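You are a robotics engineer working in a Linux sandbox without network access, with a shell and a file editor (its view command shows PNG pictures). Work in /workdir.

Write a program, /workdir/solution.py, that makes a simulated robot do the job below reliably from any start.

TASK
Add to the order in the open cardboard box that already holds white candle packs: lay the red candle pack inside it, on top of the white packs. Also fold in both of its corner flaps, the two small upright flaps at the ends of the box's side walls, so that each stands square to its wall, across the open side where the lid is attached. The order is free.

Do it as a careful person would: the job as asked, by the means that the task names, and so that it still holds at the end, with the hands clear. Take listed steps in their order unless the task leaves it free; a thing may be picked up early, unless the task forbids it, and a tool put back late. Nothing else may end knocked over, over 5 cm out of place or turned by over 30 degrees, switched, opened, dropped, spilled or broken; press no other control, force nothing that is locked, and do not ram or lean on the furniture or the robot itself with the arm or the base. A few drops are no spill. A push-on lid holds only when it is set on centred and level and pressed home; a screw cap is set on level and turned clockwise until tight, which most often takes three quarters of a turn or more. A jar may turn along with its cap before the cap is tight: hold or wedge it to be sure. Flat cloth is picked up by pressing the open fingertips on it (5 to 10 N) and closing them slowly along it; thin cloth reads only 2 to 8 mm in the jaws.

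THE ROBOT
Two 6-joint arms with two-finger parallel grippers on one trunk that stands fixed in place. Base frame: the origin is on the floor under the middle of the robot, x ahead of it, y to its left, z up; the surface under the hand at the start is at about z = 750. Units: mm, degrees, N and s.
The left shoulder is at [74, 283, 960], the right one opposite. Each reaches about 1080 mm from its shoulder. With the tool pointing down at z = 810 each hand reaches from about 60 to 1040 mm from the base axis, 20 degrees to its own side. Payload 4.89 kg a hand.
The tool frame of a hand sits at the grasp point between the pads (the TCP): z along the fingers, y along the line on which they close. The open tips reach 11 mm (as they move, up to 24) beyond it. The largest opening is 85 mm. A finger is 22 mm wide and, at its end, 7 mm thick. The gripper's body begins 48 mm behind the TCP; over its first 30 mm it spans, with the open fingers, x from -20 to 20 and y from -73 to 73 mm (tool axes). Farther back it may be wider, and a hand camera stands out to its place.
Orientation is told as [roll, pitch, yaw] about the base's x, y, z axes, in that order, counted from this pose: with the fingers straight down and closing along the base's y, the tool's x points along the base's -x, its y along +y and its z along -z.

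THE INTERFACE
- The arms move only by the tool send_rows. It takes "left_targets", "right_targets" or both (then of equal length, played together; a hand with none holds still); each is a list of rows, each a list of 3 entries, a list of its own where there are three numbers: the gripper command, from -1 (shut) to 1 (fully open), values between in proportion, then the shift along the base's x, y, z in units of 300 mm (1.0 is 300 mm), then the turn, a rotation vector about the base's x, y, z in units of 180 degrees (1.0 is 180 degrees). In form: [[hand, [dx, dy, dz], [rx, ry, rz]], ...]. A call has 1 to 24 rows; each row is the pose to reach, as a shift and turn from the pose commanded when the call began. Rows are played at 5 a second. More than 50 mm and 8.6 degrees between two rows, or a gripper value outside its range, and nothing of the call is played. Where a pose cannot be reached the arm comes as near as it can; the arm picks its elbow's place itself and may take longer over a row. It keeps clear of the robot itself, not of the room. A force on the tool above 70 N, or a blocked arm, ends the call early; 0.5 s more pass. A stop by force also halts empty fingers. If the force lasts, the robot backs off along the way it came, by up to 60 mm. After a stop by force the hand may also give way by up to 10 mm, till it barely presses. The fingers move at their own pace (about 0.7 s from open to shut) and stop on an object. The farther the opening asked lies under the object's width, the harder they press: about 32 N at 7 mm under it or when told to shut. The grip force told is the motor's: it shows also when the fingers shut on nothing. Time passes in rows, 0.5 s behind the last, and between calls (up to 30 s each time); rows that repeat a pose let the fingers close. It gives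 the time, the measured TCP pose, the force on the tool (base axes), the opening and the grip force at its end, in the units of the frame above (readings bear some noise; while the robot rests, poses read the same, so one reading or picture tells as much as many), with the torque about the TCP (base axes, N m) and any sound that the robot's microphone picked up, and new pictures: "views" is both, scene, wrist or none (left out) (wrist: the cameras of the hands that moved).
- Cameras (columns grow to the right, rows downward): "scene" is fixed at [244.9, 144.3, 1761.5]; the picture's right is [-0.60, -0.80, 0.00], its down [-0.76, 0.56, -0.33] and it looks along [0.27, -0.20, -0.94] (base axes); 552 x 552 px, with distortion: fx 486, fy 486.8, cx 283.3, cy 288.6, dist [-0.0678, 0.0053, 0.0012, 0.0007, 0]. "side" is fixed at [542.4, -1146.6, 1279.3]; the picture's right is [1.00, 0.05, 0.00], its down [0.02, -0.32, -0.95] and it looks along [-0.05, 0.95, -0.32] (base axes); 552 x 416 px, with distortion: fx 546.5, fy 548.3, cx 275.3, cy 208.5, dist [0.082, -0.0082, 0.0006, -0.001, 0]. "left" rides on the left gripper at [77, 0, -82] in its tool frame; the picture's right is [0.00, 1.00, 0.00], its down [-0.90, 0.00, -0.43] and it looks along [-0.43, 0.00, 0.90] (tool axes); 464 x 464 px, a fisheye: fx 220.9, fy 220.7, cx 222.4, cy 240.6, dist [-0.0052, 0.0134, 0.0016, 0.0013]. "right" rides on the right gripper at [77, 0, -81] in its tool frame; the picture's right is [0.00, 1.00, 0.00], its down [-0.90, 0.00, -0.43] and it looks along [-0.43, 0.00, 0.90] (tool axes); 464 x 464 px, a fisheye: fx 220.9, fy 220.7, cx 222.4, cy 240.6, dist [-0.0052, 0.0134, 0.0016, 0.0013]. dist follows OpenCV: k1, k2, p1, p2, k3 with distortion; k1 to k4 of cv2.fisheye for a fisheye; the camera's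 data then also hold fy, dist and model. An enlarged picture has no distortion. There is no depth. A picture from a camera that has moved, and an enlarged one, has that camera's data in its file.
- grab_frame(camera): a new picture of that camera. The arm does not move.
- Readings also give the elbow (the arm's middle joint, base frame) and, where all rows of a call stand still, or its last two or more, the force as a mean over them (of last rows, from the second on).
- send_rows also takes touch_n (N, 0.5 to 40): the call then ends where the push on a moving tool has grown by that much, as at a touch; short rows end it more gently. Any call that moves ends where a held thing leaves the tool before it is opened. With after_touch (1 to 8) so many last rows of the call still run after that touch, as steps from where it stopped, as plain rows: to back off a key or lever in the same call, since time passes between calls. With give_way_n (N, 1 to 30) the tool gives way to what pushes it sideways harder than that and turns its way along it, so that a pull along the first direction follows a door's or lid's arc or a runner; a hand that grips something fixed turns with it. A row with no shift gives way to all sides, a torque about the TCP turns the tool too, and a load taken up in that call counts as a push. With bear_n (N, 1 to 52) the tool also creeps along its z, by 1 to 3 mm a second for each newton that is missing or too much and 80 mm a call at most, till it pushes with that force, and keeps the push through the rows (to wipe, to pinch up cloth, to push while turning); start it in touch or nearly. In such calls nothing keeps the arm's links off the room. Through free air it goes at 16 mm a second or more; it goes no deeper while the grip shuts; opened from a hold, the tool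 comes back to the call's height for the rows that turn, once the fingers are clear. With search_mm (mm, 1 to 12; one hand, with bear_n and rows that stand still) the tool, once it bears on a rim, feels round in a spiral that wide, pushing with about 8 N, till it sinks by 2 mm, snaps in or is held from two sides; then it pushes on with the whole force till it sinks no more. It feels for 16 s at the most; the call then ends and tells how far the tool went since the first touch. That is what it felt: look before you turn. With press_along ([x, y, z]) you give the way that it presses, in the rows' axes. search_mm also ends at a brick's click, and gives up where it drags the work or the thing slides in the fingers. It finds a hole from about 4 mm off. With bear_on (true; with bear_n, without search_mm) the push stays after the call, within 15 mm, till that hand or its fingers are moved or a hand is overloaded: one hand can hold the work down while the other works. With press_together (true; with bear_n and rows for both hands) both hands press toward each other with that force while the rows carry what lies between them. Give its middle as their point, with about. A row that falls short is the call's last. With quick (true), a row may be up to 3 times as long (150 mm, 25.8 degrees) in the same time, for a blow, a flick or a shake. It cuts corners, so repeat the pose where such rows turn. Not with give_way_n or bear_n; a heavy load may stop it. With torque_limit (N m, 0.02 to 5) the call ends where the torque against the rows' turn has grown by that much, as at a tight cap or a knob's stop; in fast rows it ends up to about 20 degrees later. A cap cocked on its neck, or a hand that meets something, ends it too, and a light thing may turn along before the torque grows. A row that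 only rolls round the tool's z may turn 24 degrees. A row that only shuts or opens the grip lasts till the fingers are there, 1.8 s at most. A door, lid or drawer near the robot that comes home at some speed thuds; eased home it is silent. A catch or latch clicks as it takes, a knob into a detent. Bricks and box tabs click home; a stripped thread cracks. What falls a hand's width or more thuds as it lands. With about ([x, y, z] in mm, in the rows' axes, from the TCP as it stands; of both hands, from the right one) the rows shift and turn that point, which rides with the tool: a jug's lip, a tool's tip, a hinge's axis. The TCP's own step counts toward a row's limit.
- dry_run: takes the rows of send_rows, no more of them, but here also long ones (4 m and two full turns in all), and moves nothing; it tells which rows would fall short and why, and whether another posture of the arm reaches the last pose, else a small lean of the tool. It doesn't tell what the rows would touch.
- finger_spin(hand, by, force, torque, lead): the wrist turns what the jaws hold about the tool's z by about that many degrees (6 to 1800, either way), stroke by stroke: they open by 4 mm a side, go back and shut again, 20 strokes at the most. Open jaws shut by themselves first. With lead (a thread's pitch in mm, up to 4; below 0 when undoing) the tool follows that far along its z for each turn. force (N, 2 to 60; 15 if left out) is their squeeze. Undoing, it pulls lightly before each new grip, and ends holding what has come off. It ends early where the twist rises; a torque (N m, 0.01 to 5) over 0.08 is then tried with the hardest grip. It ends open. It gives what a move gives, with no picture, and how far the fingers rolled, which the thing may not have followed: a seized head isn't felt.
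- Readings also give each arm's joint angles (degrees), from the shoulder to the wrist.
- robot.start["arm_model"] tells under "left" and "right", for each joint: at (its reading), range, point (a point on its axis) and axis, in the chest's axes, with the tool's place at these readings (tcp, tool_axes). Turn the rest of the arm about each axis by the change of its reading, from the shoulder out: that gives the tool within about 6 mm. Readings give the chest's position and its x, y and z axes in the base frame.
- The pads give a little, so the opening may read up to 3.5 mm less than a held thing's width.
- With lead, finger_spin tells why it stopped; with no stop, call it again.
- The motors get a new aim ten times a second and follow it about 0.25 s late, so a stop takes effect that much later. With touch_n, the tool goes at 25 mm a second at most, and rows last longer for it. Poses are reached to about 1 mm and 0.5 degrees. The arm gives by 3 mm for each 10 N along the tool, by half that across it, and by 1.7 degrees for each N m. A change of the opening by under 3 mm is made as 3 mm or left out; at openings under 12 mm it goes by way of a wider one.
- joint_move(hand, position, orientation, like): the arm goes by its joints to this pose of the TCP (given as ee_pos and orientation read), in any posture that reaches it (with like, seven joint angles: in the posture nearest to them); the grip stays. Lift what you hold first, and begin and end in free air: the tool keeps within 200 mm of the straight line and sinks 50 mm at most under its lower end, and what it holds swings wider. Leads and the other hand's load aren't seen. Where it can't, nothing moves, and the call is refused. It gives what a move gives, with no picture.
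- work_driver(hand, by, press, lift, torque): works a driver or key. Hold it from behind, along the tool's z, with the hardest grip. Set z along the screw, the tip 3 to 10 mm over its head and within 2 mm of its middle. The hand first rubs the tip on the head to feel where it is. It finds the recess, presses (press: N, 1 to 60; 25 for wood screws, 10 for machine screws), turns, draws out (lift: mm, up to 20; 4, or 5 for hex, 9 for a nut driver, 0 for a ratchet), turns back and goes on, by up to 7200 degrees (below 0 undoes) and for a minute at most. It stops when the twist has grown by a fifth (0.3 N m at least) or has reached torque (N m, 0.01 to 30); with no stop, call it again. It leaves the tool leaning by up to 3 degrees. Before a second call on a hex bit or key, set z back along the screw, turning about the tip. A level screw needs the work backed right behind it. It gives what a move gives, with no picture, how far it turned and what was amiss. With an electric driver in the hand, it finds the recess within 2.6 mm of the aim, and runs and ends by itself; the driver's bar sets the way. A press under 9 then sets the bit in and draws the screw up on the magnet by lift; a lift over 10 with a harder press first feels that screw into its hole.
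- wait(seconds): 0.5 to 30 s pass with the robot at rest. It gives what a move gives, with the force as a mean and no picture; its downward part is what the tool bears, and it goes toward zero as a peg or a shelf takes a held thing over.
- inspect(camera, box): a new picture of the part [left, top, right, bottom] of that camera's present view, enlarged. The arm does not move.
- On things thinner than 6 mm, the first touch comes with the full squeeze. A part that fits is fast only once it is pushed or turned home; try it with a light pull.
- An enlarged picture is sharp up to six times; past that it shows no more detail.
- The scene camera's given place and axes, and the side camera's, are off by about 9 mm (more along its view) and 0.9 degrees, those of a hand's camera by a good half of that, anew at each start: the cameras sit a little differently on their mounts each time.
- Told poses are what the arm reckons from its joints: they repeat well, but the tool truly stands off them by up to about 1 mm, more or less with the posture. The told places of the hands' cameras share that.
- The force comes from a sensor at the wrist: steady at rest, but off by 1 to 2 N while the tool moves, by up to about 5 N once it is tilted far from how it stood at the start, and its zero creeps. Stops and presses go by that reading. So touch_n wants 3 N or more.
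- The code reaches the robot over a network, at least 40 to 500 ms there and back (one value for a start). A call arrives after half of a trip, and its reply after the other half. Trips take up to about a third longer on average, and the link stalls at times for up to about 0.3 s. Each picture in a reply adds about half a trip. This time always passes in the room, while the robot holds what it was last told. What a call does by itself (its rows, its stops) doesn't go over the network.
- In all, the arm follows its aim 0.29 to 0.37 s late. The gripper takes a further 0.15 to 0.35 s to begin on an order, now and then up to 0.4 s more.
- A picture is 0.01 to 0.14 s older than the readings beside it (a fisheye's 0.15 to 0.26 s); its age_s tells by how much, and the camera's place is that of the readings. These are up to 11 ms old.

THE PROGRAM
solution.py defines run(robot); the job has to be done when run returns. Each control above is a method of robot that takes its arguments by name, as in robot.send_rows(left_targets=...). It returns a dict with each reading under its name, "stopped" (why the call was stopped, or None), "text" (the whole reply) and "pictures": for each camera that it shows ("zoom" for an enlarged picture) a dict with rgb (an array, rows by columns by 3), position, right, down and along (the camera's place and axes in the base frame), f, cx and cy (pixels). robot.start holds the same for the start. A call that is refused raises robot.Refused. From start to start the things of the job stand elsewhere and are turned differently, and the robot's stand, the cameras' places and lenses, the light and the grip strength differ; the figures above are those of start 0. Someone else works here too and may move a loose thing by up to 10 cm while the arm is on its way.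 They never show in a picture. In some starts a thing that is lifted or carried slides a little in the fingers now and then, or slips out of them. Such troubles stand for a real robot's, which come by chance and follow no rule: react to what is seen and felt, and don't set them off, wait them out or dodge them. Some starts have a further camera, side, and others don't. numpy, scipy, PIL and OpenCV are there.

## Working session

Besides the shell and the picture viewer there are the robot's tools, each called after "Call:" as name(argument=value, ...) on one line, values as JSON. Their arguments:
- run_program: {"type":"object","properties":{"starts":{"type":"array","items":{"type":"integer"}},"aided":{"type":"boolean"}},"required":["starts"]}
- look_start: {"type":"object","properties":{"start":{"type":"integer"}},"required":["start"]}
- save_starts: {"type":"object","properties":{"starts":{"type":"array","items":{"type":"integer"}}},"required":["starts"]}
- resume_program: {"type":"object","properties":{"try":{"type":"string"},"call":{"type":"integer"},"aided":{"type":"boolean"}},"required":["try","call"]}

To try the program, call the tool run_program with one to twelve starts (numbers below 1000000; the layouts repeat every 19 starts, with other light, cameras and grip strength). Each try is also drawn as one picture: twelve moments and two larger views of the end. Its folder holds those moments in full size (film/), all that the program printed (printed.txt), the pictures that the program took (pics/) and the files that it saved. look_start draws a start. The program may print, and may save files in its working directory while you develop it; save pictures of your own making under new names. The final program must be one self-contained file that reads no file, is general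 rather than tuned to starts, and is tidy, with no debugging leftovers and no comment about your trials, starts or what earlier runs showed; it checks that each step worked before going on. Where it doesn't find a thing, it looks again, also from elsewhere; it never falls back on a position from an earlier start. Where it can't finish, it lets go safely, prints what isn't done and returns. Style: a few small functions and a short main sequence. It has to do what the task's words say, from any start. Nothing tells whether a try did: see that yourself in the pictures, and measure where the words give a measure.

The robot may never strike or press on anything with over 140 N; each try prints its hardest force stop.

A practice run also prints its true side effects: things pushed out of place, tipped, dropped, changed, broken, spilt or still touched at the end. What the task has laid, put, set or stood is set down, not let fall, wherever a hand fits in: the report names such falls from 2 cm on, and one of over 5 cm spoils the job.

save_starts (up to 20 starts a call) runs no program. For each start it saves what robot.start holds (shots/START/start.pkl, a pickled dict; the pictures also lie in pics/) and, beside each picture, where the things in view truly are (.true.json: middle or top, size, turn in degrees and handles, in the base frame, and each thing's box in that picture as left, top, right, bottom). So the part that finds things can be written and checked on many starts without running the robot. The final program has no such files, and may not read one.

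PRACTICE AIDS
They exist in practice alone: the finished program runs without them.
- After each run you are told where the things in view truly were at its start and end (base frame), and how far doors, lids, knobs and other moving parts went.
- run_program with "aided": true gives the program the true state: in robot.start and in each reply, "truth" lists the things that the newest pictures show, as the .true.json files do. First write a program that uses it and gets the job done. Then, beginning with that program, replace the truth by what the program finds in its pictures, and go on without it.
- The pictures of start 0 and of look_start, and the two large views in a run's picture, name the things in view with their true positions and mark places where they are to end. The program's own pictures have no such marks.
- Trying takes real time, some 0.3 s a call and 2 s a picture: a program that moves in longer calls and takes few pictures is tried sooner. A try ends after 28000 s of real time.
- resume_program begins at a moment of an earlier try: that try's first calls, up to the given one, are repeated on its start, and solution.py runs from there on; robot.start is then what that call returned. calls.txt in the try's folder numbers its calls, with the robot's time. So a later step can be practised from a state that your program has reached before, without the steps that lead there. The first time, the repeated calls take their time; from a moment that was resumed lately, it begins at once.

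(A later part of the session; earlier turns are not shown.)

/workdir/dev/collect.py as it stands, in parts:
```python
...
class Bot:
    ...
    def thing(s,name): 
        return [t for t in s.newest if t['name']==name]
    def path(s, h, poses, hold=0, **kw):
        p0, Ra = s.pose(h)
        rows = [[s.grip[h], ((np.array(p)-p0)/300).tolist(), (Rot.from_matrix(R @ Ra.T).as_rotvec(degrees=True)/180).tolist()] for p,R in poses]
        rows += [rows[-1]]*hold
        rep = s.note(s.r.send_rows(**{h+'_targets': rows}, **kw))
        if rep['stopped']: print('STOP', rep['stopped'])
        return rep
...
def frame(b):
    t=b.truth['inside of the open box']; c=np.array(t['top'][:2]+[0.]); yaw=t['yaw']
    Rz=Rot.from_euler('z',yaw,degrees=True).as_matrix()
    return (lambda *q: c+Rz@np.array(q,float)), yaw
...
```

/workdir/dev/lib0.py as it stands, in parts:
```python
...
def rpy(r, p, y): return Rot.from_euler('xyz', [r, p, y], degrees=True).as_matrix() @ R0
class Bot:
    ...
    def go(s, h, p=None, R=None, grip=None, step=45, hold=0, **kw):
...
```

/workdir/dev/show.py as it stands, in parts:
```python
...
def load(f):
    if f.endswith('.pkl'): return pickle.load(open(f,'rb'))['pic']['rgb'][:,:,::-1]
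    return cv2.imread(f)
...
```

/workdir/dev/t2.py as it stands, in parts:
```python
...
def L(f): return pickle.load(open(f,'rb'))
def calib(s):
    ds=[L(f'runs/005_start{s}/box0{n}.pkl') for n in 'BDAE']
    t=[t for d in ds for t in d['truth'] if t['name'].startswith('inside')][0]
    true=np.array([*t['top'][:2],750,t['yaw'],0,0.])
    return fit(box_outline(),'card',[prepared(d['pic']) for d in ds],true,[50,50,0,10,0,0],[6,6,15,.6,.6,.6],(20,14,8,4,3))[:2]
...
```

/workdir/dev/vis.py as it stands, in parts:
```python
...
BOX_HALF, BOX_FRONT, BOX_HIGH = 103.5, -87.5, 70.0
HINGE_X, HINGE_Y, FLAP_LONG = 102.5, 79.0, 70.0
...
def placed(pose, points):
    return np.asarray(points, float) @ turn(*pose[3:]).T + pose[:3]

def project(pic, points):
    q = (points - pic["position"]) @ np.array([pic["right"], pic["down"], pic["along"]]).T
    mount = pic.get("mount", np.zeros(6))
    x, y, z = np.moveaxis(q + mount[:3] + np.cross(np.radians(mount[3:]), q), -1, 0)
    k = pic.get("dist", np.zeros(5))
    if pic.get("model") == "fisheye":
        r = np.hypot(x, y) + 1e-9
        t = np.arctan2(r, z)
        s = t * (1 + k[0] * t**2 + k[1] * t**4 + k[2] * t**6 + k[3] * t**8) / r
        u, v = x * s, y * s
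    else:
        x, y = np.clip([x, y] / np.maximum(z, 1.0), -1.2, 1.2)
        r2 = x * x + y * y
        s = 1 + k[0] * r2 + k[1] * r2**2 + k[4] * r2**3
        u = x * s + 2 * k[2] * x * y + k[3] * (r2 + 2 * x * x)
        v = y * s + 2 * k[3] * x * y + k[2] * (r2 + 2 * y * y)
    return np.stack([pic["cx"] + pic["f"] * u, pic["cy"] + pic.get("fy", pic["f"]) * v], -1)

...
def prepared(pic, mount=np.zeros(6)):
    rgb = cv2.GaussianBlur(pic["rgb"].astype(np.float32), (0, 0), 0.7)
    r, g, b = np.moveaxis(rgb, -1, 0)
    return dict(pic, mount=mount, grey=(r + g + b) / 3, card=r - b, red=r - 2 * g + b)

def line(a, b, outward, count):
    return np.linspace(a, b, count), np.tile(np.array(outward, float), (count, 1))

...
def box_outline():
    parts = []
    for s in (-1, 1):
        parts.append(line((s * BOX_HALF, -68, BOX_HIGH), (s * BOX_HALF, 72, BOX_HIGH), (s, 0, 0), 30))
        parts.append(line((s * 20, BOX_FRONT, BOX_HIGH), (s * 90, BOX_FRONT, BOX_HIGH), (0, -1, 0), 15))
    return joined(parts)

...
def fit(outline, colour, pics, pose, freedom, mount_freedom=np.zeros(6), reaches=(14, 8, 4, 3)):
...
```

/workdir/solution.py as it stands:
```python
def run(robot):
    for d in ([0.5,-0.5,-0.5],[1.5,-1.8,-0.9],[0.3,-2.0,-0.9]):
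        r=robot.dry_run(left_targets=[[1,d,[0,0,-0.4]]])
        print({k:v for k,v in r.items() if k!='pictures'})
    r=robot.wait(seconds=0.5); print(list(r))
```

View /workdir/dev/v.png

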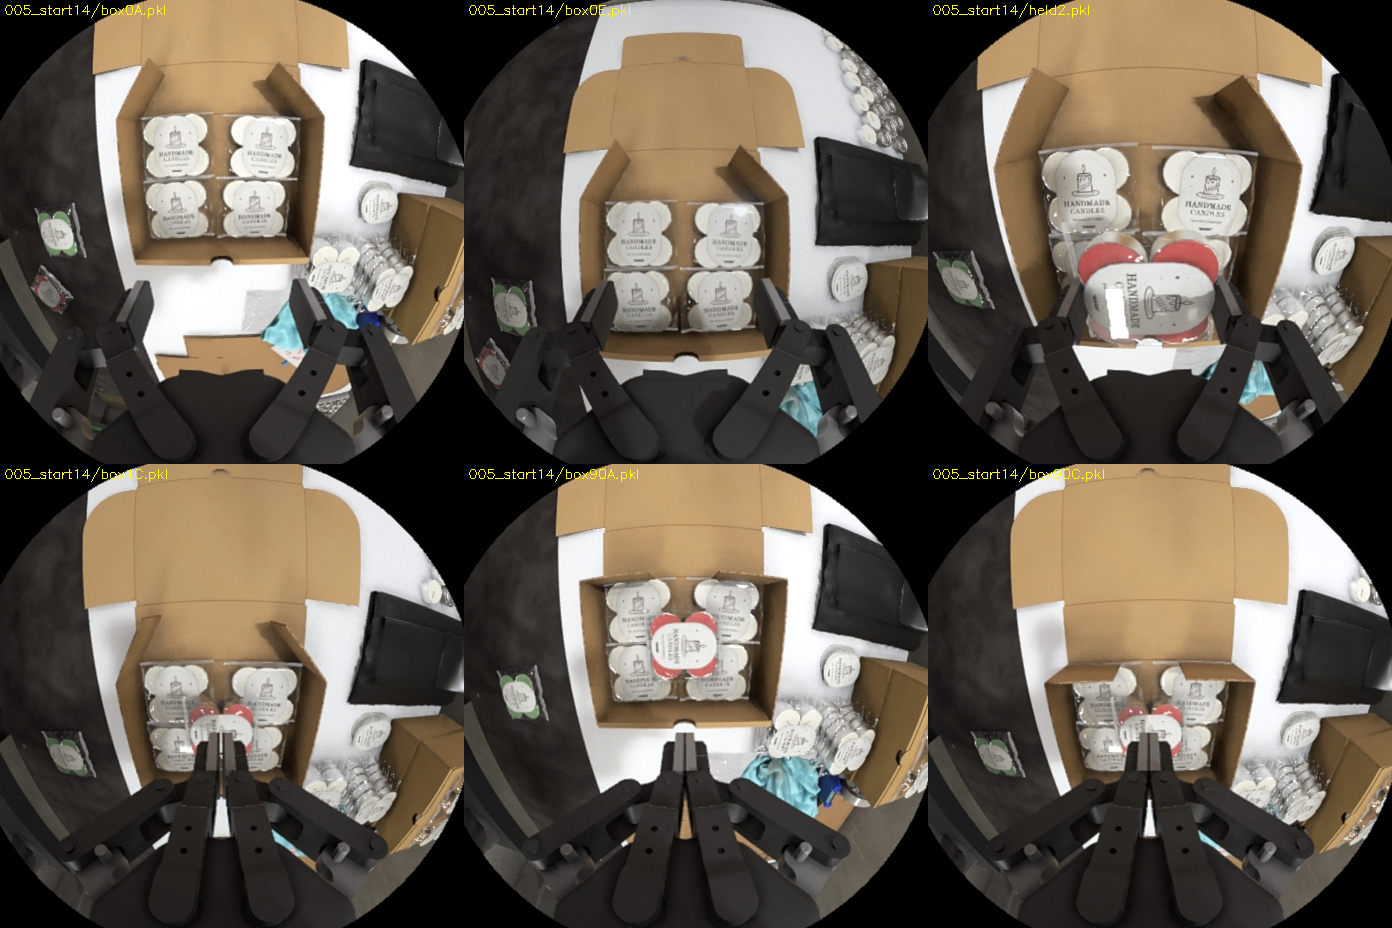

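```bash
cd /workdir; grep -h -i "reach" runs/00*/calls.txt runs/00*/printed.txt | cut -c1-500 | head; head -c 1200 runs/005_start1/calls.txt; python - <<'E'
import json,pickle,numpy as np
for s in range(19):
    T=json.load(open(f'shots/{s}/pics/000_scene.true.json'))['things']
    d=pickle.load(open(f'shots/{s}/start.pkl','rb'))
    red=T[0]; box=T[1]; a=np.radians(box['yaw']); R=np.array([[np.cos(a),-np.sin(a)],[np.sin(a),np.cos(a)]])
    far=np.array(box['top'][:2])+R@[105,133]
    g=[t['centre'][:2] for t in T[1:] if t['name']=='candle pack' and t['centre'][0]<640]
    print(s,red['centre'][:2],red['yaw'],round(np.hypot(red['centre'][0]-60,red['centre'][1]-420)),box['top'][:2],box['yaw'],round(np.hypot(far[0]-60,far[1]-420)),g,d['left_ee_pos'],d['left_orientation'][2],d['right_ee_pos'])
E
```

```text
{'stopped': None, 'text': 'every row is in reach', 'every row is in reach': '', 'truth': [{'name': 'candle pack', 'centre': [444.0, -214.0, 758.0], 'size': [80.0, 75.0, 17.0], 'yaw': 179.0, 'tilt': 0, 'foot_top_z': [750.0, 767.0]}, {'name': 'inside of the open box', 'top': [769.0, 67.0, 752.0], 'size': [195.0, 154.0], 'yaw': 0.0}, {'name': 'open box right corner flap', 'centre': [848.0, 172.0, 786.0], 'handles': [[825.0, 197.0, 801.0]], 'moves': 'turns', 'axis': [0.0, 0.0, 1.0], 'pivot': [872.0,
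{'stopped': None, 'text': 'left hand would fall short: row 1 (row 1: joint 3 at its end (1 is at the shoulder); short by 158.0 mm and 16.0 degrees; no clear posture reaches the last pose from here)', 'left hand would fall short': 'row 1 (row 1: joint 3 at its end (1 is at the shoulder); short by 158.0 mm and 16.0 degrees; no clear posture reaches the last pose from here)', 'truth': [{'name': 'candle pack', 'centre': [444.0, -214.0, 758.0], 'size': [80.0, 75.0, 17.0], 'yaw': 179.0, 'tilt': 0, 'fo
{'stopped': None, 'text': 'left hand would fall short: row 1 (row 1: the arm would meet the other arm; short by 268.0 mm and 29.0 degrees; no clear posture reaches the last pose from here; it does with the tool turned by [-14.0, -27.0, 0.0] degrees about the base axes)', 'left hand would fall short': 'row 1 (row 1: the arm would meet the other arm; short by 268.0 mm and 29.0 degrees; no clear posture reaches the last pose from here; it does with the tool turned by [-14.0, -27.0, 0.0] degrees abo
1 3.1 s send_rows
2 3.2 s grab_frame
3 6.0 s send_rows
4 6.0 s grab_frame
5 10.6 s send_rows
6 10.6 s grab_frame
7 13.4 s send_rows
8 13.5 s grab_frame
9 15.2 s send_rows
10 15.3 s grab_frame
11 15.4 s grab_frame
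12 16.4 s send_rows
13 19.5 s send_rows
14 19.5 s grab_frame
15 21.1 s send_rows
16 21.2 s grab_frame
17 22.5 s send_rows
18 22.6 s grab_frame
19 23.6 s send_rows
20 25.5 s send_rows
21 27.6 s send_rows
22 27.7 s grab_frame
23 29.2 s send_rows
24 29.3 s grab_frame
25 29.4 s grab_frame
26 33.4 s send_rows
27 33.4 s grab_frame
28 35.0 s send_rows
29 37.4 s send_rows
30 37.5 s grab_frame
31 39.5 s send_rows
32 41.0 s send_rows
33 41.0 s grab_frame
34 42.4 s send_rows
35 42.5 s grab_frame
36 45.6 s send_rows
37 47.0 s send_rows
38 51.5 s send_rows
39 52.8 s send_rows
40 55.7 s send_rows
41 57.1 s send_rows
42 60.8 s send_rows
43 62.1 s send_rows
44 63.5 s send_rows
45 63.5 s grab_frame
46 65.1 s send_rows
47 65.1 s grab_frame
48 67.1 s send_rows
49 68.4 s send_rows
50 70.2 s send_rows
51 71.5 s send_rows
52 73.2 s send_rows
53 74.5 s send_rows
54 76.3 s send_rows
55 77.6 s send_rows
56 78.9 s send_rows
57 79.0 s grab_frame
58 80.6 s send_rows
59 80.6 s grab_frame
60 80.7 s gra0 [444.0, -214.0] 179.0 741 [769.0, 67.0] 0.0 843 [[500.0, 0.0]] [456.4, 325.2, 1081.7] -0.1 [545.1, -132.1, 1016.2]
1 [520.0, -203.0] 137.0 774 [800.0, 221.0] 4.0 838 [[500.0, 50.0]] [487.0, 355.9, 1104.1] 0.0 [553.6, -83.6, 1055.1]
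2 [657.0, -147.0] 107.0 823 [799.0, 37.0] 2.0 875 [[550.0, 0.0]] [543.7, 385.3, 1004.9] 0.0 [524.9, -196.6, 1106.3]
3 [644.0, -191.0] -63.0 845 [769.0, 67.0] 0.0 843 [[500.0, 0.0]] [507.7, 345.9, 1064.7] -0.1 [616.0, -136.8, 1049.3]
4 [449.0, -257.0] -58.0 781 [776.0, 138.0] 9.0 810 [[500.0, 0.0]] [477.8, 371.4, 1064.1] 0.0 [612.3, -156.0, 1092.4]
5 [509.0, -302.0] -145.0 850 [819.0, 67.0] 0.0 892 [[550.0, 0.0]] [492.3, 352.4, 1077.9] 0.0 [539.5, -151.4, 1075.5]
6 [409.0, -263.0] -9.0 767 [769.0, 67.0] 0.0 843 [[500.0, 0.0]] [537.4, 335.4, 1026.5] 0.0 [632.4, -170.5, 1031.8]
7 [597.0, -169.0] 133.0 797 [717.0, 120.0] 0.0 780 [[450.0, 0.0]] [520.1, 314.7, 1038.0] 0.0 [553.2, -89.3, 1086.3]
8 [435.0, -195.0] 129.0 720 [769.0, 117.0] 0.0 832 [[500.0, 50.0]] [527.9, 338.0, 1063.4] 0.0 [551.4, -100.3, 1041.1]
9 [587.0, -224.0] -107.0 832 [802.0, 146.0] -1.0 861 [[500.0, 0.0]] [606.0, 375.7, 1011.5] 0.0 [551.4, -101.2, 1101.3]
10 [580.0, -131.0] -154.0 758 [747.0, 129.0] 7.0 789 [[450.0, 0.0]] [633.3, 392.3, 996.7] 0.0 [603.5, -129.8, 1036.0]
11 [675.0, -82.0] 144.0 794 [819.0, 117.0] 0.0 881 [[550.0, 50.0]] [674.9, 433.0, 1041.3] 0.0 [586.0, -159.2, 1050.2]
12 [441.0, -98.0] -130.0 643 [814.0, 183.0] 18.0 817 [[550.0, 0.0]] [488.4, 344.3, 1068.1] 0.0 [559.7, -32.5, 1021.7]
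13 [697.0, -77.0] -146.0 808 [784.0, 111.0] 9.0 823 [[500.0, 0.0]] [495.7, 415.7, 1016.2] 0.1 [540.7, -148.1, 1099.4]
14 [364.0, -131.0] -49.0 629 [719.0, 67.0] 0.0 795 [[450.0, 0.0]] [557.8, 327.7, 1080.2] 0.0 [552.3, -97.8, 1009.5]
15 [634.0, -89.0] 125.0 767 [823.0, 156.0] -3.0 885 [[500.0, 50.0]] [462.7, 428.8, 1043.8] 0.0 [473.2, -32.3, 1099.3]
16 [458.0, -260.0] -148.0 788 [819.0, 67.0] 0.0 892 [[550.0, 0.0]] [577.9, 412.1, 999.2] 0.0 [538.7, -155.9, 1099.8]
17 [436.0, -313.0] 32.0 824 [719.0, 67.0] 0.0 795 [[450.0, 0.0]] [448.0, 337.4, 1017.0] 0.0 [536.8, -161.7, 1016.8]
18 [422.0, -167.0] -62.0 690 [836.0, 185.0] 3.0 879 [[550.0, 50.0]] [576.3, 497.0, 1037.8] 0.0 [558.7, -47.9, 1001.9]
```

```bash
cd /workdir; cat > dev/t6.py <<'E'
import sys,pickle; sys.path.insert(0,'dev')
from vis import *
from t2 import calib,L
np.set_printoptions(precision=2,suppress=True,linewidth=200)
def flap(pic,box,side):
    hinge=np.r_[placed(box,[side*HINGE_X,HINGE_Y,0]),box[3]+side*88,0,0]
    edge=line((-side,32,BOX_HIGH),(-side,67,BOX_HIGH),(-side,0,0),30)
    pose,_,q,m=fit(edge,'card',[pic],hinge,[.1,.1,0,10,0,0],reaches=(9,5,3))
    return side*(pose[3]-box[3]),q
for s in (1,2,12,14):
    box,mount=calib(s)
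    for a,c in (('box0A','box1C'),('box84A','box84C'),('box90A','box90C')):
        dA,dC=[L(f'runs/005_start{s}/{n}.pkl') for n in (a,c)]
        pA,pC=prepared(dA['pic'],mount),prepared(dC['pic'],mount)
        pose,_,q,m=fit(box_outline(),'card',[pA],box,[30,30,15,10,0,0])
        o=[]
        for side,nm in ((-1,'left'),(1,'right')):
            true=[t['now'] for t in dC['truth'] if t['name']==f'open box {nm} corner flap'][0]
            an,qq=flap(pC,pose,side); o.append(f'{an:.1f}/{true} q {qq:.2f}')
        print(s,c,(pose-box)[:4],round(q,2),o)
E
python dev/t6.py
```

```text
1 box1C [ 0.02 -0.02 -0.2  -0.04] 1.0 ['88.0/30.0 q 0.00', '88.0/42.0 q 0.00']
1 box84C [ 0.33 -0.16 -0.08  0.07] 1.0 ['84.0/84.0 q 0.93', '83.2/83.0 q 1.00']
1 box90C [0.36 0.47 0.19 0.05] 1.0 ['88.7/89.4 q 1.00', '89.3/89.2 q 1.00']
2 box1C [ 0.13  0.03 -0.2  -0.03] 1.0 ['88.0/30.0 q 0.00', '79.3/42.0 q 0.20']
2 box84C [ 0.79 -0.34  0.37  0.07] 1.0 ['83.6/83.9 q 1.00', '84.4/84.7 q 1.00']
2 box90C [0.17 0.31 0.34 0.05] 1.0 ['90.7/90.2 q 1.00', '90.8/90.4 q 1.00']
12 box1C [-0.12  0.39 -0.15 -0.09] 1.0 ['88.0/30.0 q 0.00', '88.0/42.0 q 0.00']
12 box84C [ 0.05  0.29 -0.2  -0.  ] 1.0 ['84.3/84.6 q 1.00', '84.3/84.3 q 1.00']
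12 box90C [ 0.46  0.31  0.23 -0.02] 1.0 ['89.6/90.4 q 1.00', '89.3/89.6 q 1.00']
14 box1C [-0.02  0.08  0.26 -0.04] 1.0 ['88.0/30.0 q 0.00', '88.0/42.0 q 0.00']
14 box84C [-0.15 -0.36  0.19  0.06] 1.0 ['83.5/84.0 q 1.00', '83.3/84.1 q 1.00']
14 box90C [-0.01  0.09  0.19  0.02] 1.0 ['90.0/89.9 q 1.00', '89.5/89.4 q 1.00']
```

```bash
cd /workdir; cp dev/lib0.py solution.py; cat >> solution.py <<'E'

def run(robot):
    b=Bot(robot)
    b.go('right',[380,-560,1080])
    b.go('left',[600,-200,900],rpy(0,0,-60))
    for lean in (0,15,-15):
        for yaw in (-57,-57-45,-57+45,-57-90):
            out=[]
            for z in (768,860):
                far=0
                for r in range(880,1040,20):
                    p=np.array([60+r*np.cos(np.radians(-57)),420+r*np.sin(np.radians(-57)),z]); p0,Ra=b.pose('left')
                    t=robot.dry_run(left_targets=[[1,((p-p0)/300).tolist(),(Rot.from_matrix(rpy(0,lean,yaw)@Ra.T).as_rotvec()/np.pi).tolist()]])['text']
                    if 'every row' not in t: break
                    far=r
                out.append(far)
            print(lean,yaw,out)
    r=b.go('left',[600,-400,900],rpy(0,0,-60)); print(r['stopped'],r['text'][:400],b.pose('left')[0],r['left_orientation'])
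    r=b.go('left',[600,-200,900],rpy(0,0,-60)); print(r['stopped'],r['text'][:400],b.pose('left')[0],r['left_orientation'])
E
```

```text
(no output)
```

Call:
run_program(starts=[0], aided=true)

```text
start 0: the program ran to its end; ended at 21 s after 92 calls; force stops 0; side effects: none; picture: runs/009_start0/film.png
truly, at the start (base frame, mm): candle pack middle [444.0, -214.0, 758.0], turned 179.0 degrees; inside of the open box top [769.0, 67.0, 752.0], turned 0.0 degrees; open box right corner flap middle [848.0, 172.0, 786.0], turned to 42.0 degrees (shut 90.0, open 0.0); open box left corner flap middle [684.0, 176.0, 786.0], turned to 30.0 degrees (shut 90.0, open 0.0); candle pack middle [500.0, 0.0, 758.0], turned -90.0 degrees; third blank left front corner flap middle [730.0, -256.0, 755.0], turned to 0.0 degrees (shut 90.0, open 0.0); top blank left front corner flap middle [734.0, -255.0, 757.0], turned to 0.0 degrees (shut 90.0, open 0.0); bottom blank left front corner flap middle [726.0, -256.0, 751.0], turned to 0.0 degrees (shut 90.0, open 0.0); second blank left front corner flap middle [730.0, -253.0, 753.0], turned to 0.0 degrees (shut 90.0, open 0.0); candle pack middle [713.0, 29.0, 760.0], turned 2.0 degrees; open cardboard box middle [769.0, 64.0, 785.0], turned 0.0 degrees; open box left side flap middle [637.0, 296.0, 755.0], turned to 7.0 degrees (shut 90.0, open 0.0); top blank locking flap middle [657.0, -393.0, 757.0], turned to -0.0 degrees (shut 90.0, open 0.0); second blank locking flap middle [653.0, -391.0, 753.0], turned to -0.0 degrees (shut 90.0, open 0.0); third blank locking flap middle [655.0, -395.0, 755.0], turned to -0.0 degrees (shut 90.0, open 0.0); bottom blank locking flap middle [651.0, -395.0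, 751.0], turned to -0.0 degrees (shut 90.0, open 0.0)
truly, at the end (base frame, mm): candle pack middle [444.0, -214.0, 758.0], turned 179.0 degrees; inside of the open box top [769.0, 67.0, 752.0], turned 0.0 degrees; open box right corner flap middle [848.0, 172.0, 786.0], turned to 42.0 degrees (shut 90.0, open 0.0); open box left corner flap middle [684.0, 176.0, 786.0], turned to 30.0 degrees (shut 90.0, open 0.0); bottom blank left front corner flap middle [726.0, -256.0, 751.0], turned to 0.0 degrees (shut 90.0, open 0.0); third blank left front corner flap middle [730.0, -256.0, 755.0], turned to 0.0 degrees (shut 90.0, open 0.0); top blank left front corner flap middle [734.0, -255.0, 757.0], turned to 0.0 degrees (shut 90.0, open 0.0); second blank left front corner flap middle [730.0, -253.0, 753.0], turned to 0.0 degrees (shut 90.0, open 0.0); second blank locking flap middle [653.0, -391.0, 753.0], turned to -0.0 degrees (shut 90.0, open 0.0); top blank locking flap middle [657.0, -393.0, 757.0], turned to -0.0 degrees (shut 90.0, open 0.0); third blank locking flap middle [655.0, -395.0, 755.0], turned to -0.0 degrees (shut 90.0, open 0.0); bottom blank locking flap middle [651.0, -395.0, 751.0], turned to -0.0 degrees (shut 90.0, open 0.0); top blank rim fold middle [693.0, -393.0, 757.0], turned to -0.0 degrees (shut 90.0, open 0.0); bottom blank rim fold middle [687.0, -394.0, 751.0], turned to -0.0 degrees (shut 90.0, open 0.0); candle pack middle [500.0, 0.0, 758.0], turned -90.0 degrees; top blank front wall middle [732.0, -393.0, 757.0], turned to 0.0 degrees (shut 90.0, open 0.0)
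truly, parts that move: open box right corner flap turns from 90 (shut) to 0 (open) degrees: 42 at the start, 42 to 42 on the way, 42 at the end; open box left corner flap turns from 90 (shut) to 0 (open) degrees: 30 at the start, 30 to 30 on the way, 30 at the end; third blank left front corner flap turns from 90 (shut) to 0 (open) degrees: 0 at the start, 0 to 0 on the way, 0 at the end; top blank left front corner flap turns from 90 (shut) to 0 (open) degrees: 0 at the start, 0 to 0 on the way, 0 at the end; bottom blank left front corner flap turns from 90 (shut) to 0 (open) degrees: 0 at the start, 0 to 0 on the way, 0 at the end; second blank left front corner flap turns from 90 (shut) to 0 (open) degrees: 0 at the start, 0 to 0 on the way, 0 at the end; open box left side flap turns from 90 (shut) to 0 (open) degrees: 7 at the start, 7 to 7 on the way, 7 at the end; top blank locking flap turns from 90 (shut) to 0 (open) degrees: -0 at the start, -0 to -0 on the way, -0 at the end
0 -57 [920, 900]
0 -102 [920, 900]
0 -12 [920, 900]
0 -147 [920, 900]
15 -57 [0, 0]
15 -102 [880, 0]
15 -12 [880, 0]
15 -147 [920, 900]
-15 -57 [980, 980]
-15 -102 [960, 960]
-15 -12 [960, 960]
-15 -147 [920, 900]
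None time_s: 18.4
left_ee_pos: [600.0, -308.7, 899.7]
left_orientation: [0.1, -0.1, -59.9]
left_wrist_force: [0.5, -0.3, -0.3]
left_ft_torque: [0.05, 0.08, 0.0]
left_finger_gap: 85.1
left_gripper_force: 0.0
left_joint angles: [45.0, 76.6, 0.0, 1.2, 77.9, 90.1, -14.9]
left_elbow: [346.9, 123.1, 1059.1]
left hand out of reach, approached as far as the arm can: row 3 (row 3: joint 3 at its end (1 is at th [ 600.  -308.7  899.7] [0.1, -0.1, -59.9]
None time_s: 20.8
left_ee_pos: [599.5, -202.0, 899.8]
left_orientation: [0.1, 0.0, -59.9]
left_wrist_force: [0.0, 0.1, -0.5]
left_ft_torque: [-0.02, 0.01, 0.0]
left_finger_gap: 85.1
left_gripper_force: 0.1
left_joint angles: [39.7, 50.9, 0.0, 51.8, 102.7, 90.1, -20.2]
left_elbow: [308.8, 204.0, 1228.0]
right_ee_pos: [379.8, -560.1, 1079.8]
right_orientation: [0.0, 0.0, -0.1]
right_wrist_force: [0.0, -0 [ 599.5 -202.   899.8] [0.1, 0.0, -59.9]
```

```bash
cd /workdir; cat > solution.py <<'E'
"""Lays the red candle pack on the white packs in the open box and folds in its corner flaps.

A pose is [x, y, z, yaw, pitch, roll] in mm and degrees. The box's frame lies under the middle of
its floor, with y toward the lid; the pack's lies under its middle, with y along its label.
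"""
from collections import namedtuple

import cv2
import numpy as np
from scipy.ndimage import map_coordinates
from scipy.optimize import least_squares
from scipy.spatial.transform import Rotation

TABLE = 750.0
CLEAR = TABLE + 110  # a hand at this height carries the pack over the box's rim
PARKED = (380, -560, 1080, 0, 0, 0)
LOOKOUTS = [(x, y, TABLE + 230, -60, 0, 0) for x, y in
            ((700, 100), (620, -130), (400, -220), (400, 50), (600, 300))]
OPEN, SHUT = 85.0, 0.0

BOX_SIDE, BOX_FRONT, BOX_HIGH, WHITE_TOP = 103.5, -87.5, 70.0, 19.0
HINGE_X, HINGE_Y = 102.5, 79.0
FLAPS = {"left": -1, "right": 1}
PACK_LONG, PACK_WIDE, PACK_HIGH = 80.0, 75.0, 17.0
CANDLE_X, CANDLE_Y, CANDLE_RADIUS, LABEL_RADIUS, LABEL_STRETCH = 20.0, 18.8, 18.0, 27.3, 10.7

# Poses of the hand in the box's frame, for looking at the box and at its flaps.
MOUNT_VIEWS = [(15, 10, 175, -20, 0, 0), (0, 0, 150, -90, 25, 0),
               (-15, 10, 175, -160, 0, 0), (0, -40, 190, -90, 0, 0)]
FLAP_VIEW = (0, 65, 155, -90, 0, 0)


class Trouble(Exception):
    """A step that could not be done."""


# Geometry

def rotation(pose):
    return Rotation.from_euler("xyz", np.asarray(pose)[:2:-1], degrees=True)


def placed(pose, points):
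    return np.asarray(points) @ rotation(pose).as_matrix().T + pose[:3]


def composed(frame, pose):
    """The pose, given in a frame, in the coordinates in which that frame is given."""
    angles = (rotation(frame) * rotation(pose)).as_euler("xyz", degrees=True)
    return np.r_[placed(frame, pose[:3]), angles[::-1]]


def relative(frame, pose):
    back = rotation(frame).inv()
    return np.r_[back.apply(pose[:3] - frame[:3]), (back * rotation(pose)).as_euler("xyz", degrees=True)[::-1]]


def wrapped(angle, period, about=0):
    return (angle - about + period / 2) % period - period / 2 + about


def at_height(pose, z):
    return np.r_[pose[:2], z, pose[3:]]


def apart(a, b):
    return np.linalg.norm(a[:2] - b[:2])


# How the things look: a pattern of coloured and plain areas, and an outline with outward normals

def off_candles(x, y):
    return np.hypot(np.abs(x) - CANDLE_X, np.abs(y) - CANDLE_Y) - CANDLE_RADIUS


def off_label(x, y):
    return np.hypot(x, np.maximum(np.abs(y) - LABEL_STRETCH, 0)) - LABEL_RADIUS


def pack_pattern(x, y):
    candles, label = off_candles(x, y), off_label(x, y)
    return [(candles < -1) & (label > 1)], [label < -1, (candles > 3) & (candles < 12)]


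def box_pattern(x, y):
    def area(x0, x1, y0, y1):
        return (np.abs(x) >= x0) & (np.abs(x) <= x1) & (y >= y0) & (y <= y1)
    lid, walls = area(0, 95, 90, 200), area(95, 105, -80, 75) | area(0, 100, -88, -78)
    packs, table = area(30, 80, -60, 65), area(150, 175, -90, 100) | area(0, 110, -160, -135)
    return [lid, walls], [packs, table]


def edge(a, b, outward, count):
    return np.hstack([np.linspace(a, b, count), np.tile(outward, (count, 1))])


def pack_outline():
    a = np.radians(np.arange(2.5, 360, 5))
    ring = np.c_[np.cos(a), np.sin(a), 0 * a]
    rims = np.vstack([np.hstack([CANDLE_RADIUS * ring + [x, y, PACK_HIGH - 1], ring])
                      for x in (-CANDLE_X, CANDLE_X) for y in (-CANDLE_Y, CANDLE_Y)])
    label = np.hstack([LABEL_RADIUS * ring + [0, 0, PACK_HIGH], -ring])
    label[:, 1] += LABEL_STRETCH * np.sign(ring[:, 1])
    return np.vstack([rims[off_label(*rims.T[:2]) > 3], label[off_candles(*label.T[:2]) < -3]])


SIDE_WALLS = np.vstack([edge((s * BOX_SIDE, -68, BOX_HIGH), (s * BOX_SIDE, 72, BOX_HIGH), (s, 0, 0), 30)
                        for s in (-1, 1)])
FRONT_WALL = np.vstack([edge((s * 20, BOX_FRONT, BOX_HIGH), (s * 90, BOX_FRONT, BOX_HIGH), (0, -1, 0), 15)
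                        for s in (-1, 1)])

Thing = namedtuple("Thing", "name colour faintest pattern size top cell yaws outline freedom view")
BOX = Thing("open box", "card", 0.25, box_pattern, 230, 15, 4.5, range(-180, 180, 3),
            np.vstack([SIDE_WALLS, FRONT_WALL]), (30, 30, 15, 10, 0, 0), MOUNT_VIEWS[-1])
PACK = Thing("red candle pack", "red", 0.1, pack_pattern, 60, PACK_HIGH, 2.2, range(-150, 30, 6),
             pack_outline(), (20, 20, 20, 20, 5, 5), (0, 0, 120, 0, 0, 0))


# Vision

def prepared(pic, mount):
    r, g, b = np.moveaxis(cv2.GaussianBlur(pic["rgb"].astype(np.float32), (0, 0), 0.7), -1, 0)
    return dict(pic, mount=mount, grey=(r + g + b) / 3, card=r - b, red=r - 2 * g + b)


def project(pic, points):
    """Pixels of points, allowing for the small shift and turn of the camera on its mount."""
    q = (points - pic["position"]) @ np.array([pic["right"], pic["down"], pic["along"]]).T
    x, y, z = np.moveaxis(q + pic["mount"][:3] + np.cross(np.radians(pic["mount"][3:]), q), -1, 0)
    k = pic["dist"]
    if pic["model"] == "fisheye":
        r = np.hypot(x, y) + 1e-9
        t = np.arctan2(r, z)
        s = t * (1 + k[0] * t**2 + k[1] * t**4 + k[2] * t**6 + k[3] * t**8) / r
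        u, v = x * s, y * s
    else:
        x, y = np.clip([x, y] / np.maximum(z, 1.0), -1.2, 1.2)
        r2 = x * x + y * y
        s = 1 + k[0] * r2 + k[1] * r2**2 + k[4] * r2**3
        u = x * s + 2 * k[2] * x * y + k[3] * (r2 + 2 * x * x)
        v = y * s + 2 * k[3] * x * y + k[2] * (r2 + 2 * y * y)
    return np.stack([pic["cx"] + pic["f"] * u, pic["cy"] + pic["fy"] * v], -1)


def sample(image, pixels):
    return map_coordinates(image, [pixels[..., 1], pixels[..., 0]], order=1, mode="nearest")


def spot(pic, thing, centre=(650, 0, TABLE), span=550):
    """The rough pose near centre where the thing's pattern matches a plan view best, or None."""
    def grid(extent):
        n = int(extent / thing.cell)
        return np.mgrid[-n:n + 1, -n:n + 1] * thing.cell

    x, y = grid(span + thing.size)
    pixels = project(pic, np.stack([x, y, 0 * x + thing.top], -1) + centre[:3])
    tint = np.clip((pic[thing.colour] / (pic["grey"] + 20) - thing.faintest) / 0.2, 0, 1)
    plan = sample(tint, pixels).astype(np.float32)
    plan[((pixels < 0) | (pixels >= tint.shape[::-1])).any(-1)] = 0.3
    u, v = grid(thing.size)
    best, pose = 0.1, None
    for yaw in thing.yaws:
        c, s = np.cos(np.radians(yaw)), np.sin(np.radians(yaw))
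        coloured, plain = thing.pattern(c * u + s * v, c * v - s * u)
        scores = np.prod([cv2.matchTemplate(image, np.float32(part / part.sum()), cv2.TM_CCORR)
                          for image, parts in ((plan, coloured), (1 - plan, plain)) for part in parts], 0)
        if scores.max() > best:
            i, j = np.add(np.unravel_index(scores.argmax(), scores.shape), len(u) // 2)
            best, pose = scores.max(), np.array([centre[0] + x[i, j], centre[1] + y[i, j], centre[2], yaw, 0, 0])
    return pose


def find_edges(pic, colour, outline, pose, reach):
    """For each point of an outline, the steepest fall of the colour within reach pixels across it."""
    points, outward = outline[:, :3], outline[:, 3:]
    at, along, out = (project(pic, placed(pose, points + d)) for d in (0, np.cross([0, 0, 1], outward), outward))
    normal = (along - at)[:, ::-1] * [1, -1]
    normal *= np.sign(np.sum(normal * (out - at), 1, keepdims=True)) / np.linalg.norm(normal, axis=1, keepdims=True)
    steps = np.arange(-reach - 1, reach + 1.01, 0.25)
    profile = sample(pic[colour], at[:, None] + steps[:, None] * normal[:, None])
    fall = profile[:, :-8] - profile[:, 8:]
    return at + steps[4:-4][fall.argmax(1), None] * normal, normal, fall.max(1) > 8


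def fit(pics, colour, outline, pose, freedom, mount_freedom=(0,) * 6, reaches=(12, 8, 5, 3)):
    """Fits an outline to the pictures; gives its pose, the camera's mount and the share that fits."""
    start, spread = np.r_[pose, pics[0]["mount"]], np.r_[freedom, mount_freedom]

    def state(change):
        values = start + change * spread
        return values[:6], [dict(pic, mount=values[6:]) for pic in pics]

    def misses(change):
        pose, views = state(change)
        points = placed(pose, outline[:, :3])
        return np.concatenate([np.where(seen, np.sum((project(view, points) - found) * normal, 1), 99.0)
                               for view, (found, normal, seen) in zip(views, edges)])

    change = np.zeros(12)
    for reach in reaches:
        pose, views = state(change)
        edges = [find_edges(view, colour, outline, pose, reach) for view in views]
        change = least_squares(lambda c: np.r_[reach / 3 * np.arctan(misses(c) * 3 / reach), c], change).x
    pose, views = state(change)
    return pose, views[0]["mount"], np.mean(np.abs(misses(change)) < 1.2)


def locate(pic, thing, near):
    """The exact pose of a thing in a close picture, or None."""
    rough = spot(pic, thing, near, 130)
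    if rough is None:
        return None
    pose, _, share = fit([pic], thing.colour, thing.outline, rough, thing.freedom)
    print("DBG locate", thing.name, pose.round(1), round(share, 2))
    return pose if share > 0.7 else None


def flap_angle(pic, box, side):
    """The angle of a flap whose top edge shows against the white packs; None if it stands farther out."""
    hinge = composed(box, (side * HINGE_X, HINGE_Y, 0, side * 88, 0, 0))
    top = edge((-side, 32, BOX_HIGH), (-side, 67, BOX_HIGH), (-side, 0, 0), 30)
    pose, _, share = fit([pic], BOX.colour, top, hinge, (0.1, 0.1, 0, 10, 0, 0), reaches=(9, 5, 3))
    angle = side * relative(box, pose)[3]
    print("DBG flap", side, round(angle, 1), round(share, 2))
    return angle if share > 0.6 and angle > 78 else None


# Motion

class Hand:
    """One arm, with its gripper and its camera."""

    def __init__(self, robot, side):
        self.robot, self.side, self.reading = robot, side, robot.start
        self.opening, self.mount, self.home = OPEN, np.zeros(6), self.pose

    @property
    def pose(self):
        return self.unwound(np.r_[self.reading[f"{self.side}_ee_pos"], self.reading[f"{self.side}_orientation"][::-1]])

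    @property
    def gap(self):
        return self.reading[f"{self.side}_finger_gap"]

    @staticmethod
    def unwound(pose):
        """The pose with its yaw within the wrist's travel."""
        return np.r_[pose[:3], wrapped(pose[3], 360, -25), pose[4:]]

    def rows(self, poses):
        here = self.pose
        return {f"{self.side}_targets": [
            [self.opening / 42.5 - 1, ((pose[:3] - here[:3]) / 300).tolist(),
             ((rotation(pose) * rotation(here).inv()).as_rotvec() / np.pi).tolist()] for pose in poses]}

    def reaches(self, pose):
        return "fall short" not in self.robot.dry_run(**self.rows([pose]))["text"]

    def follow(self, poses, **options):
        """Goes through the poses; tells whether the hand got to the last one unhindered."""
        for first in range(0, len(poses), 20):
            part = poses[first:first + 20]
            self.reading = self.robot.send_rows(**self.rows(part), **options)
            if self.reading["stopped"] or np.linalg.norm(self.pose[:3] - part[-1][:3]) > 5:
                print("DBG stop", self.reading["stopped"], self.pose.round(1), part[-1].round(1), self.gap)
                return False
        return True

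    def move(self, goal, step=40, **options):
        goal = self.unwound(goal)
        way = np.abs(goal - self.pose)
        count = int(max(np.linalg.norm(way[:3]) / step, way[3:].sum() / 8)) + 1
        return way.max() < 0.3 or self.follow(np.linspace(self.pose, goal, count + 1)[1:], **options)

    def rise(self):
        return self.move(at_height(self.pose, max(self.pose[2], CLEAR)), 25)

    def travel(self, goal, step=40):
        """Goes up, across above the box's rim, and down by touch."""
        over = at_height(goal, max(goal[2], CLEAR))
        return self.rise() and self.move(over, step) and (goal[2] >= CLEAR or self.move(goal, 5, touch_n=4))

    def grip(self, opening):
        self.opening = opening
        self.follow([self.pose] * 4)

    def look(self, camera=None):
        self.reading = self.robot.wait(seconds=0.5)
        name = camera or self.side
        return prepared(self.robot.grab_frame(camera=name)["pictures"][name], np.zeros(6) if camera else self.mount)


# Finding things

def sightings(hand, thing, last):
    """Places where the thing may be: where it was, then as seen from above, then from lookouts."""
    yield last
    hand.travel(hand.home)
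    yield spot(hand.look("scene"), thing)
    for lookout in LOOKOUTS:
        hand.travel(lookout)
        yield spot(hand.look(), thing, at_height(lookout, TABLE), 280)


def find(hand, thing, last):
    """Looks at the thing from right above it and gives its pose."""
    for pose in sightings(hand, thing, last):
        for _ in range(3):
            if pose is None:
                break
            guess = pose * [1, 1, 1, 1, 0, 0]
            hand.travel(composed(guess, thing.view))
            pose = locate(hand.look(), thing, guess)
            if pose is not None and apart(pose, guess) < 40:
                return pose
    raise Trouble(f"the {thing.name} was not found")


def calibrate(hand, box):
    """Finds how the hand's camera sits on its mount, from several views of the box."""
    for _ in range(3):
        box, pics = at_height(find(hand, BOX, box), TABLE), []
        for view in MOUNT_VIEWS:
            hand.travel(composed(box, view))
            pics.append(hand.look())
        box, mount, share = fit(pics, BOX.colour, BOX.outline, box, (50, 50, 0, 10, 0, 0),
                                (6, 6, 15, 0.6, 0.6, 0.6), (20, 14, 8, 4, 3))
        print("DBG calib", box.round(1), mount.round(1), round(share, 2))
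        if share > 0.8:
            hand.mount = mount
            return box
    raise Trouble("the views of the box do not agree")


# The pack

def grasps(hand, pack):
    """Poses of the hand in the pack's frame that the arm can reach, the best first."""
    upright = [(0, 0, PACK_HIGH + 0.5, yaw, 0, 0) for yaw in (0, -90)]
    leaning = [(0, 0, PACK_HIGH + 2, yaw, lean, 0) for yaw in (0, -90) for lean in (-15, 15)]
    return [g for g in upright + leaning if hand.reaches(at_height(composed(pack, g), CLEAR))]


def levelled(pack):
    return pack if np.hypot(*pack[4:]) > 4 else pack * [1, 1, 1, 1, 0, 0]


def pick_up(hand, pack, grasp):
    """Steers the hand over the pack by sight and grips it; tells whether it holds the pack."""
    hand.travel(composed(levelled(pack), grasp) + [0, 0, 30, 0, 0, 0])
    for _ in range(5):
        pack = locate(hand.look(), PACK, pack)
        if pack is None:
            return False
        pack = composed(levelled(pack), (0, 0, 0, 0, 0, 0))
        goal = composed(pack, grasp)
        off = relative(goal, hand.pose)
        off[3] = wrapped(off[3], 180)
        print("DBG off", off.round(1))
        if np.hypot(*off[:2]) > 25:
            return False
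        if np.hypot(*off[:2]) < 2 and abs(off[3]) < 3:
            break
        hand.move(goal + [0, 0, 30, 0, 0, 0])
    if not hand.move(goal, 5, touch_n=4):
        return False
    width = PACK_LONG if grasp[3] else PACK_WIDE
    hand.grip(width - 5)
    print("DBG grip", hand.gap, hand.reading["left_gripper_force"])
    return abs(hand.gap - width) < 2.5


def holding(hand):
    return SHUT < hand.opening < OPEN and hand.gap > hand.opening + 2


def set_down(hand, goal):
    """Lowers the held pack until it rests and lets go; tells whether it did."""
    if not hand.travel(goal + [0, 0, 18, 0, 0, 0], 30):
        return False
    hand.move(goal - [0, 0, 10, 0, 0, 0], 1.5, touch_n=3)
    print("DBG down", hand.pose.round(1), goal.round(1), hand.reading["left_wrist_force"], hand.gap)
    rested = holding(hand)
    hand.grip(OPEN)
    return rested


def lies_in(box, pack):
    x, y, z, _, pitch, roll = relative(box, pack)
    return abs(x) < 62 and abs(y) < 42 and abs(z - WHITE_TOP) < 6 and np.hypot(pitch, roll) < 7


def lay_pack(hand, box, pack):
    failures = 0
    for _ in range(8):
        pack = find(hand, PACK, pack)
        choices = grasps(hand, pack)
        if not choices:
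            raise Trouble("the red candle pack lies out of reach")
        grasp = choices[failures // 2 % len(choices)]
        if pick_up(hand, pack, grasp):
            rest = (0, 0, WHITE_TOP, -90 - grasp[3], 0, 0)
            laid = set_down(hand, composed(composed(box, rest), grasp))
            pack = at_height(hand.pose, TABLE) * [1, 1, 1, 1, 0, 0]
            if laid:
                box = find(hand, BOX, box)
                pack = find(hand, PACK, composed(box, rest))
                if lies_in(box, pack):
                    return box
        else:
            failures += 1
        hand.grip(OPEN)
    raise Trouble("the red candle pack does not lie on the white packs")


# The flaps

def push_flap(hand, box, side, start, end):
    """Sweeps the shut fingertips round a flap's hinge, so that they take the flap to the end angle."""
    def beside(angle, gap):
        hinge = composed(box, (side * HINGE_X, HINGE_Y, BOX_HIGH, side * angle, 0, 0))
        return composed(hinge, (side * np.sign(end - start) * gap, 53, 0, -90 - side * angle, 0, 0))

    if hand.travel(beside(start, 12)):
        hand.follow([beside(angle, 12) for angle in np.linspace(start, end, int(abs(end - start) / 4.5) + 2)[1:]])
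        hand.move(beside(end, 18))
    hand.rise()


def fold_flaps(hand, box):
    aims, angles = dict.fromkeys(FLAPS, 90.0), dict.fromkeys(FLAPS)
    for _ in range(4):
        hand.grip(SHUT)
        for name, angle in angles.items():
            if angle is None:
                push_flap(hand, box, FLAPS[name], 10, aims[name])
            elif angle > 90:
                push_flap(hand, box, FLAPS[name], 103, 90)
            else:
                aims[name] = min(aims[name] + 90 - angle, 95)
                push_flap(hand, box, FLAPS[name], angle - 10, aims[name])
        hand.grip(OPEN)
        box = find(hand, BOX, box)
        hand.travel(composed(box, FLAP_VIEW))
        pic = hand.look()
        angles = {name: flap_angle(pic, box, side) for name, side in FLAPS.items()}
        angles = {name: angle for name, angle in angles.items() if angle is None or abs(angle - 90) > 2}
        if not angles:
            return box
    raise Trouble(f"the {' and the '.join(angles)} corner flap does not stand square to its wall")


def run(robot):
    Hand(robot, "right").travel(np.array(PARKED))
    hand = Hand(robot, "left")
    scene = hand.look("scene")
    try:
        box = calibrate(hand, spot(scene, BOX))
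        box = lay_pack(hand, box, spot(scene, PACK))
        fold_flaps(hand, box)
    except Trouble as trouble:
        print("Not done:", trouble)
    hand.travel(hand.home)
E
python - <<'E'
import pickle,sys,time,json,numpy as np
sys.path.insert(0,'.')
import solution as S
d=pickle.load(open('shots/0/start.pkl','rb'))
print({k:(v if k!='rgb' else 0) for k,v in d['pictures']['scene'].items()})
for s in range(0,59,6):
    d=pickle.load(open(f'shots/{s}/start.pkl','rb')); T=json.load(open(f'shots/{s}/pics/000_scene.true.json'))['things']
    p=S.prepared(d['pictures']['scene'],np.zeros(6)); t=time.process_time()
    print(S.spot(p,S.BOX)[:4].round(),T[1]['top'],T[1]['yaw'],S.spot(p,S.PACK)[:4].round(),T[0]['centre'],T[0]['yaw'],round(time.process_time()-t,1))
E
```

```text
{'position': array([ 244.9,  144.3, 1761.5]), 'right': array([-0.5961, -0.8029,  0.    ]), 'down': array([-0.7569,  0.562 , -0.3335]), 'along': array([ 0.2678, -0.1988, -0.9428]), 'f': 486.0, 'cx': 283.3, 'cy': 288.6, 'fy': 486.8, 'dist': array([-0.0678,  0.0053,  0.0012,  0.0007,  0.    ]), 'model': 'radial', 'age_s': 0.071, 'rgb': 0}
[776.  58. 750.   0.] [769.0, 67.0, 752.0] 0.0 [ 448. -218.  750.    0.] [444.0, -214.0, 758.0] 179.0 0.7
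[762.  58. 750.   0.] [769.0, 67.0, 752.0] 0.0 [ 397. -275.  750.  -12.] [409.0, -263.0, 758.0] -9.0 0.6
[826. 166. 750.  15.] [814.0, 183.0, 752.0] 18.0 [ 439. -108.  750. -132.] [441.0, -98.0, 758.0] -130.0 0.6
[848. 176. 750.   3.] [836.0, 185.0, 752.0] 3.0 [ 428. -176.  750.  -60.] [422.0, -167.0, 758.0] -62.0 0.6
[852.  81. 750.   0.] [819.0, 67.0, 752.0] 0.0 [ 529. -293.  750. -144.] [509.0, -302.0, 758.0] -145.0 0.6
[821. 112. 750.   0.] [819.0, 117.0, 752.0] 0.0 [676. -88. 750. -36.] [675.0, -82.0, 758.0] 144.0 0.6
[718.  63. 750.   0.] [719.0, 67.0, 752.0] 0.0 [ 423. -319.  750. -150.] [436.0, -313.0, 758.0] 32.0 0.6
[794. 140. 750.   6.] [776.0, 138.0, 752.0] 9.0 [ 461. -260.  750.  -60.] [449.0, -257.0, 758.0] -58.0 0.6
[772. 112. 750.   6.] [747.0, 129.0, 752.0] 7.0 [ 599. -143.  750.   24.] [580.0, -131.0, 758.0] -154.0 0.6
[821.  54. 750.   0.] [819.0, 67.0, 752.0] 0.0 [ 448. -275.  750. -150.] [458.0, -260.0, 758.0] -148.0 0.6
```

```bash
cd /workdir; python - <<'E'
s=open('solution.py').read()
s=s.replace('''    pose, _, share = fit([pic], thing.colour, thing.outline, rough, thing.freedom)
''','''    rough[3] = wrapped(rough[3], thing.yaws.stop - thing.yaws.start, near[3])
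    pose, _, share = fit([pic], thing.colour, thing.outline, rough, thing.freedom)
''')
s=s.replace('''    upright = [(0, 0, PACK_HIGH + 0.5, yaw, 0, 0) for yaw in (0, -90)]
    leaning = [(0, 0, PACK_HIGH + 2, yaw, lean, 0) for yaw in (0, -90) for lean in (-15, 15)]
''','''    yaws = [round(wrapped(pack[3] + turn, 180, -60) - pack[3]) for turn in (0, 90)]
    upright = [(0, 0, PACK_HIGH + 0.5, yaw, 0, 0) for yaw in yaws]
    leaning = [(0, 0, PACK_HIGH + 2, yaw, lean, 0) for yaw in yaws for lean in (-15, 15)]
''')
s=s.replace("PACK_LONG if grasp[3] else","PACK_LONG if grasp[3] % 180 else")
s=s.replace('''        pack = composed(levelled(pack), (0, 0, 0, 0, 0, 0))
        goal = composed(pack, grasp)
        off = relative(goal, hand.pose)
        off[3] = wrapped(off[3], 180)
''','''        goal = composed(levelled(pack), grasp)
        off = relative(goal, hand.pose)
''')
open('solution.py','w').write(s)
E
```

```text
(no output)
```

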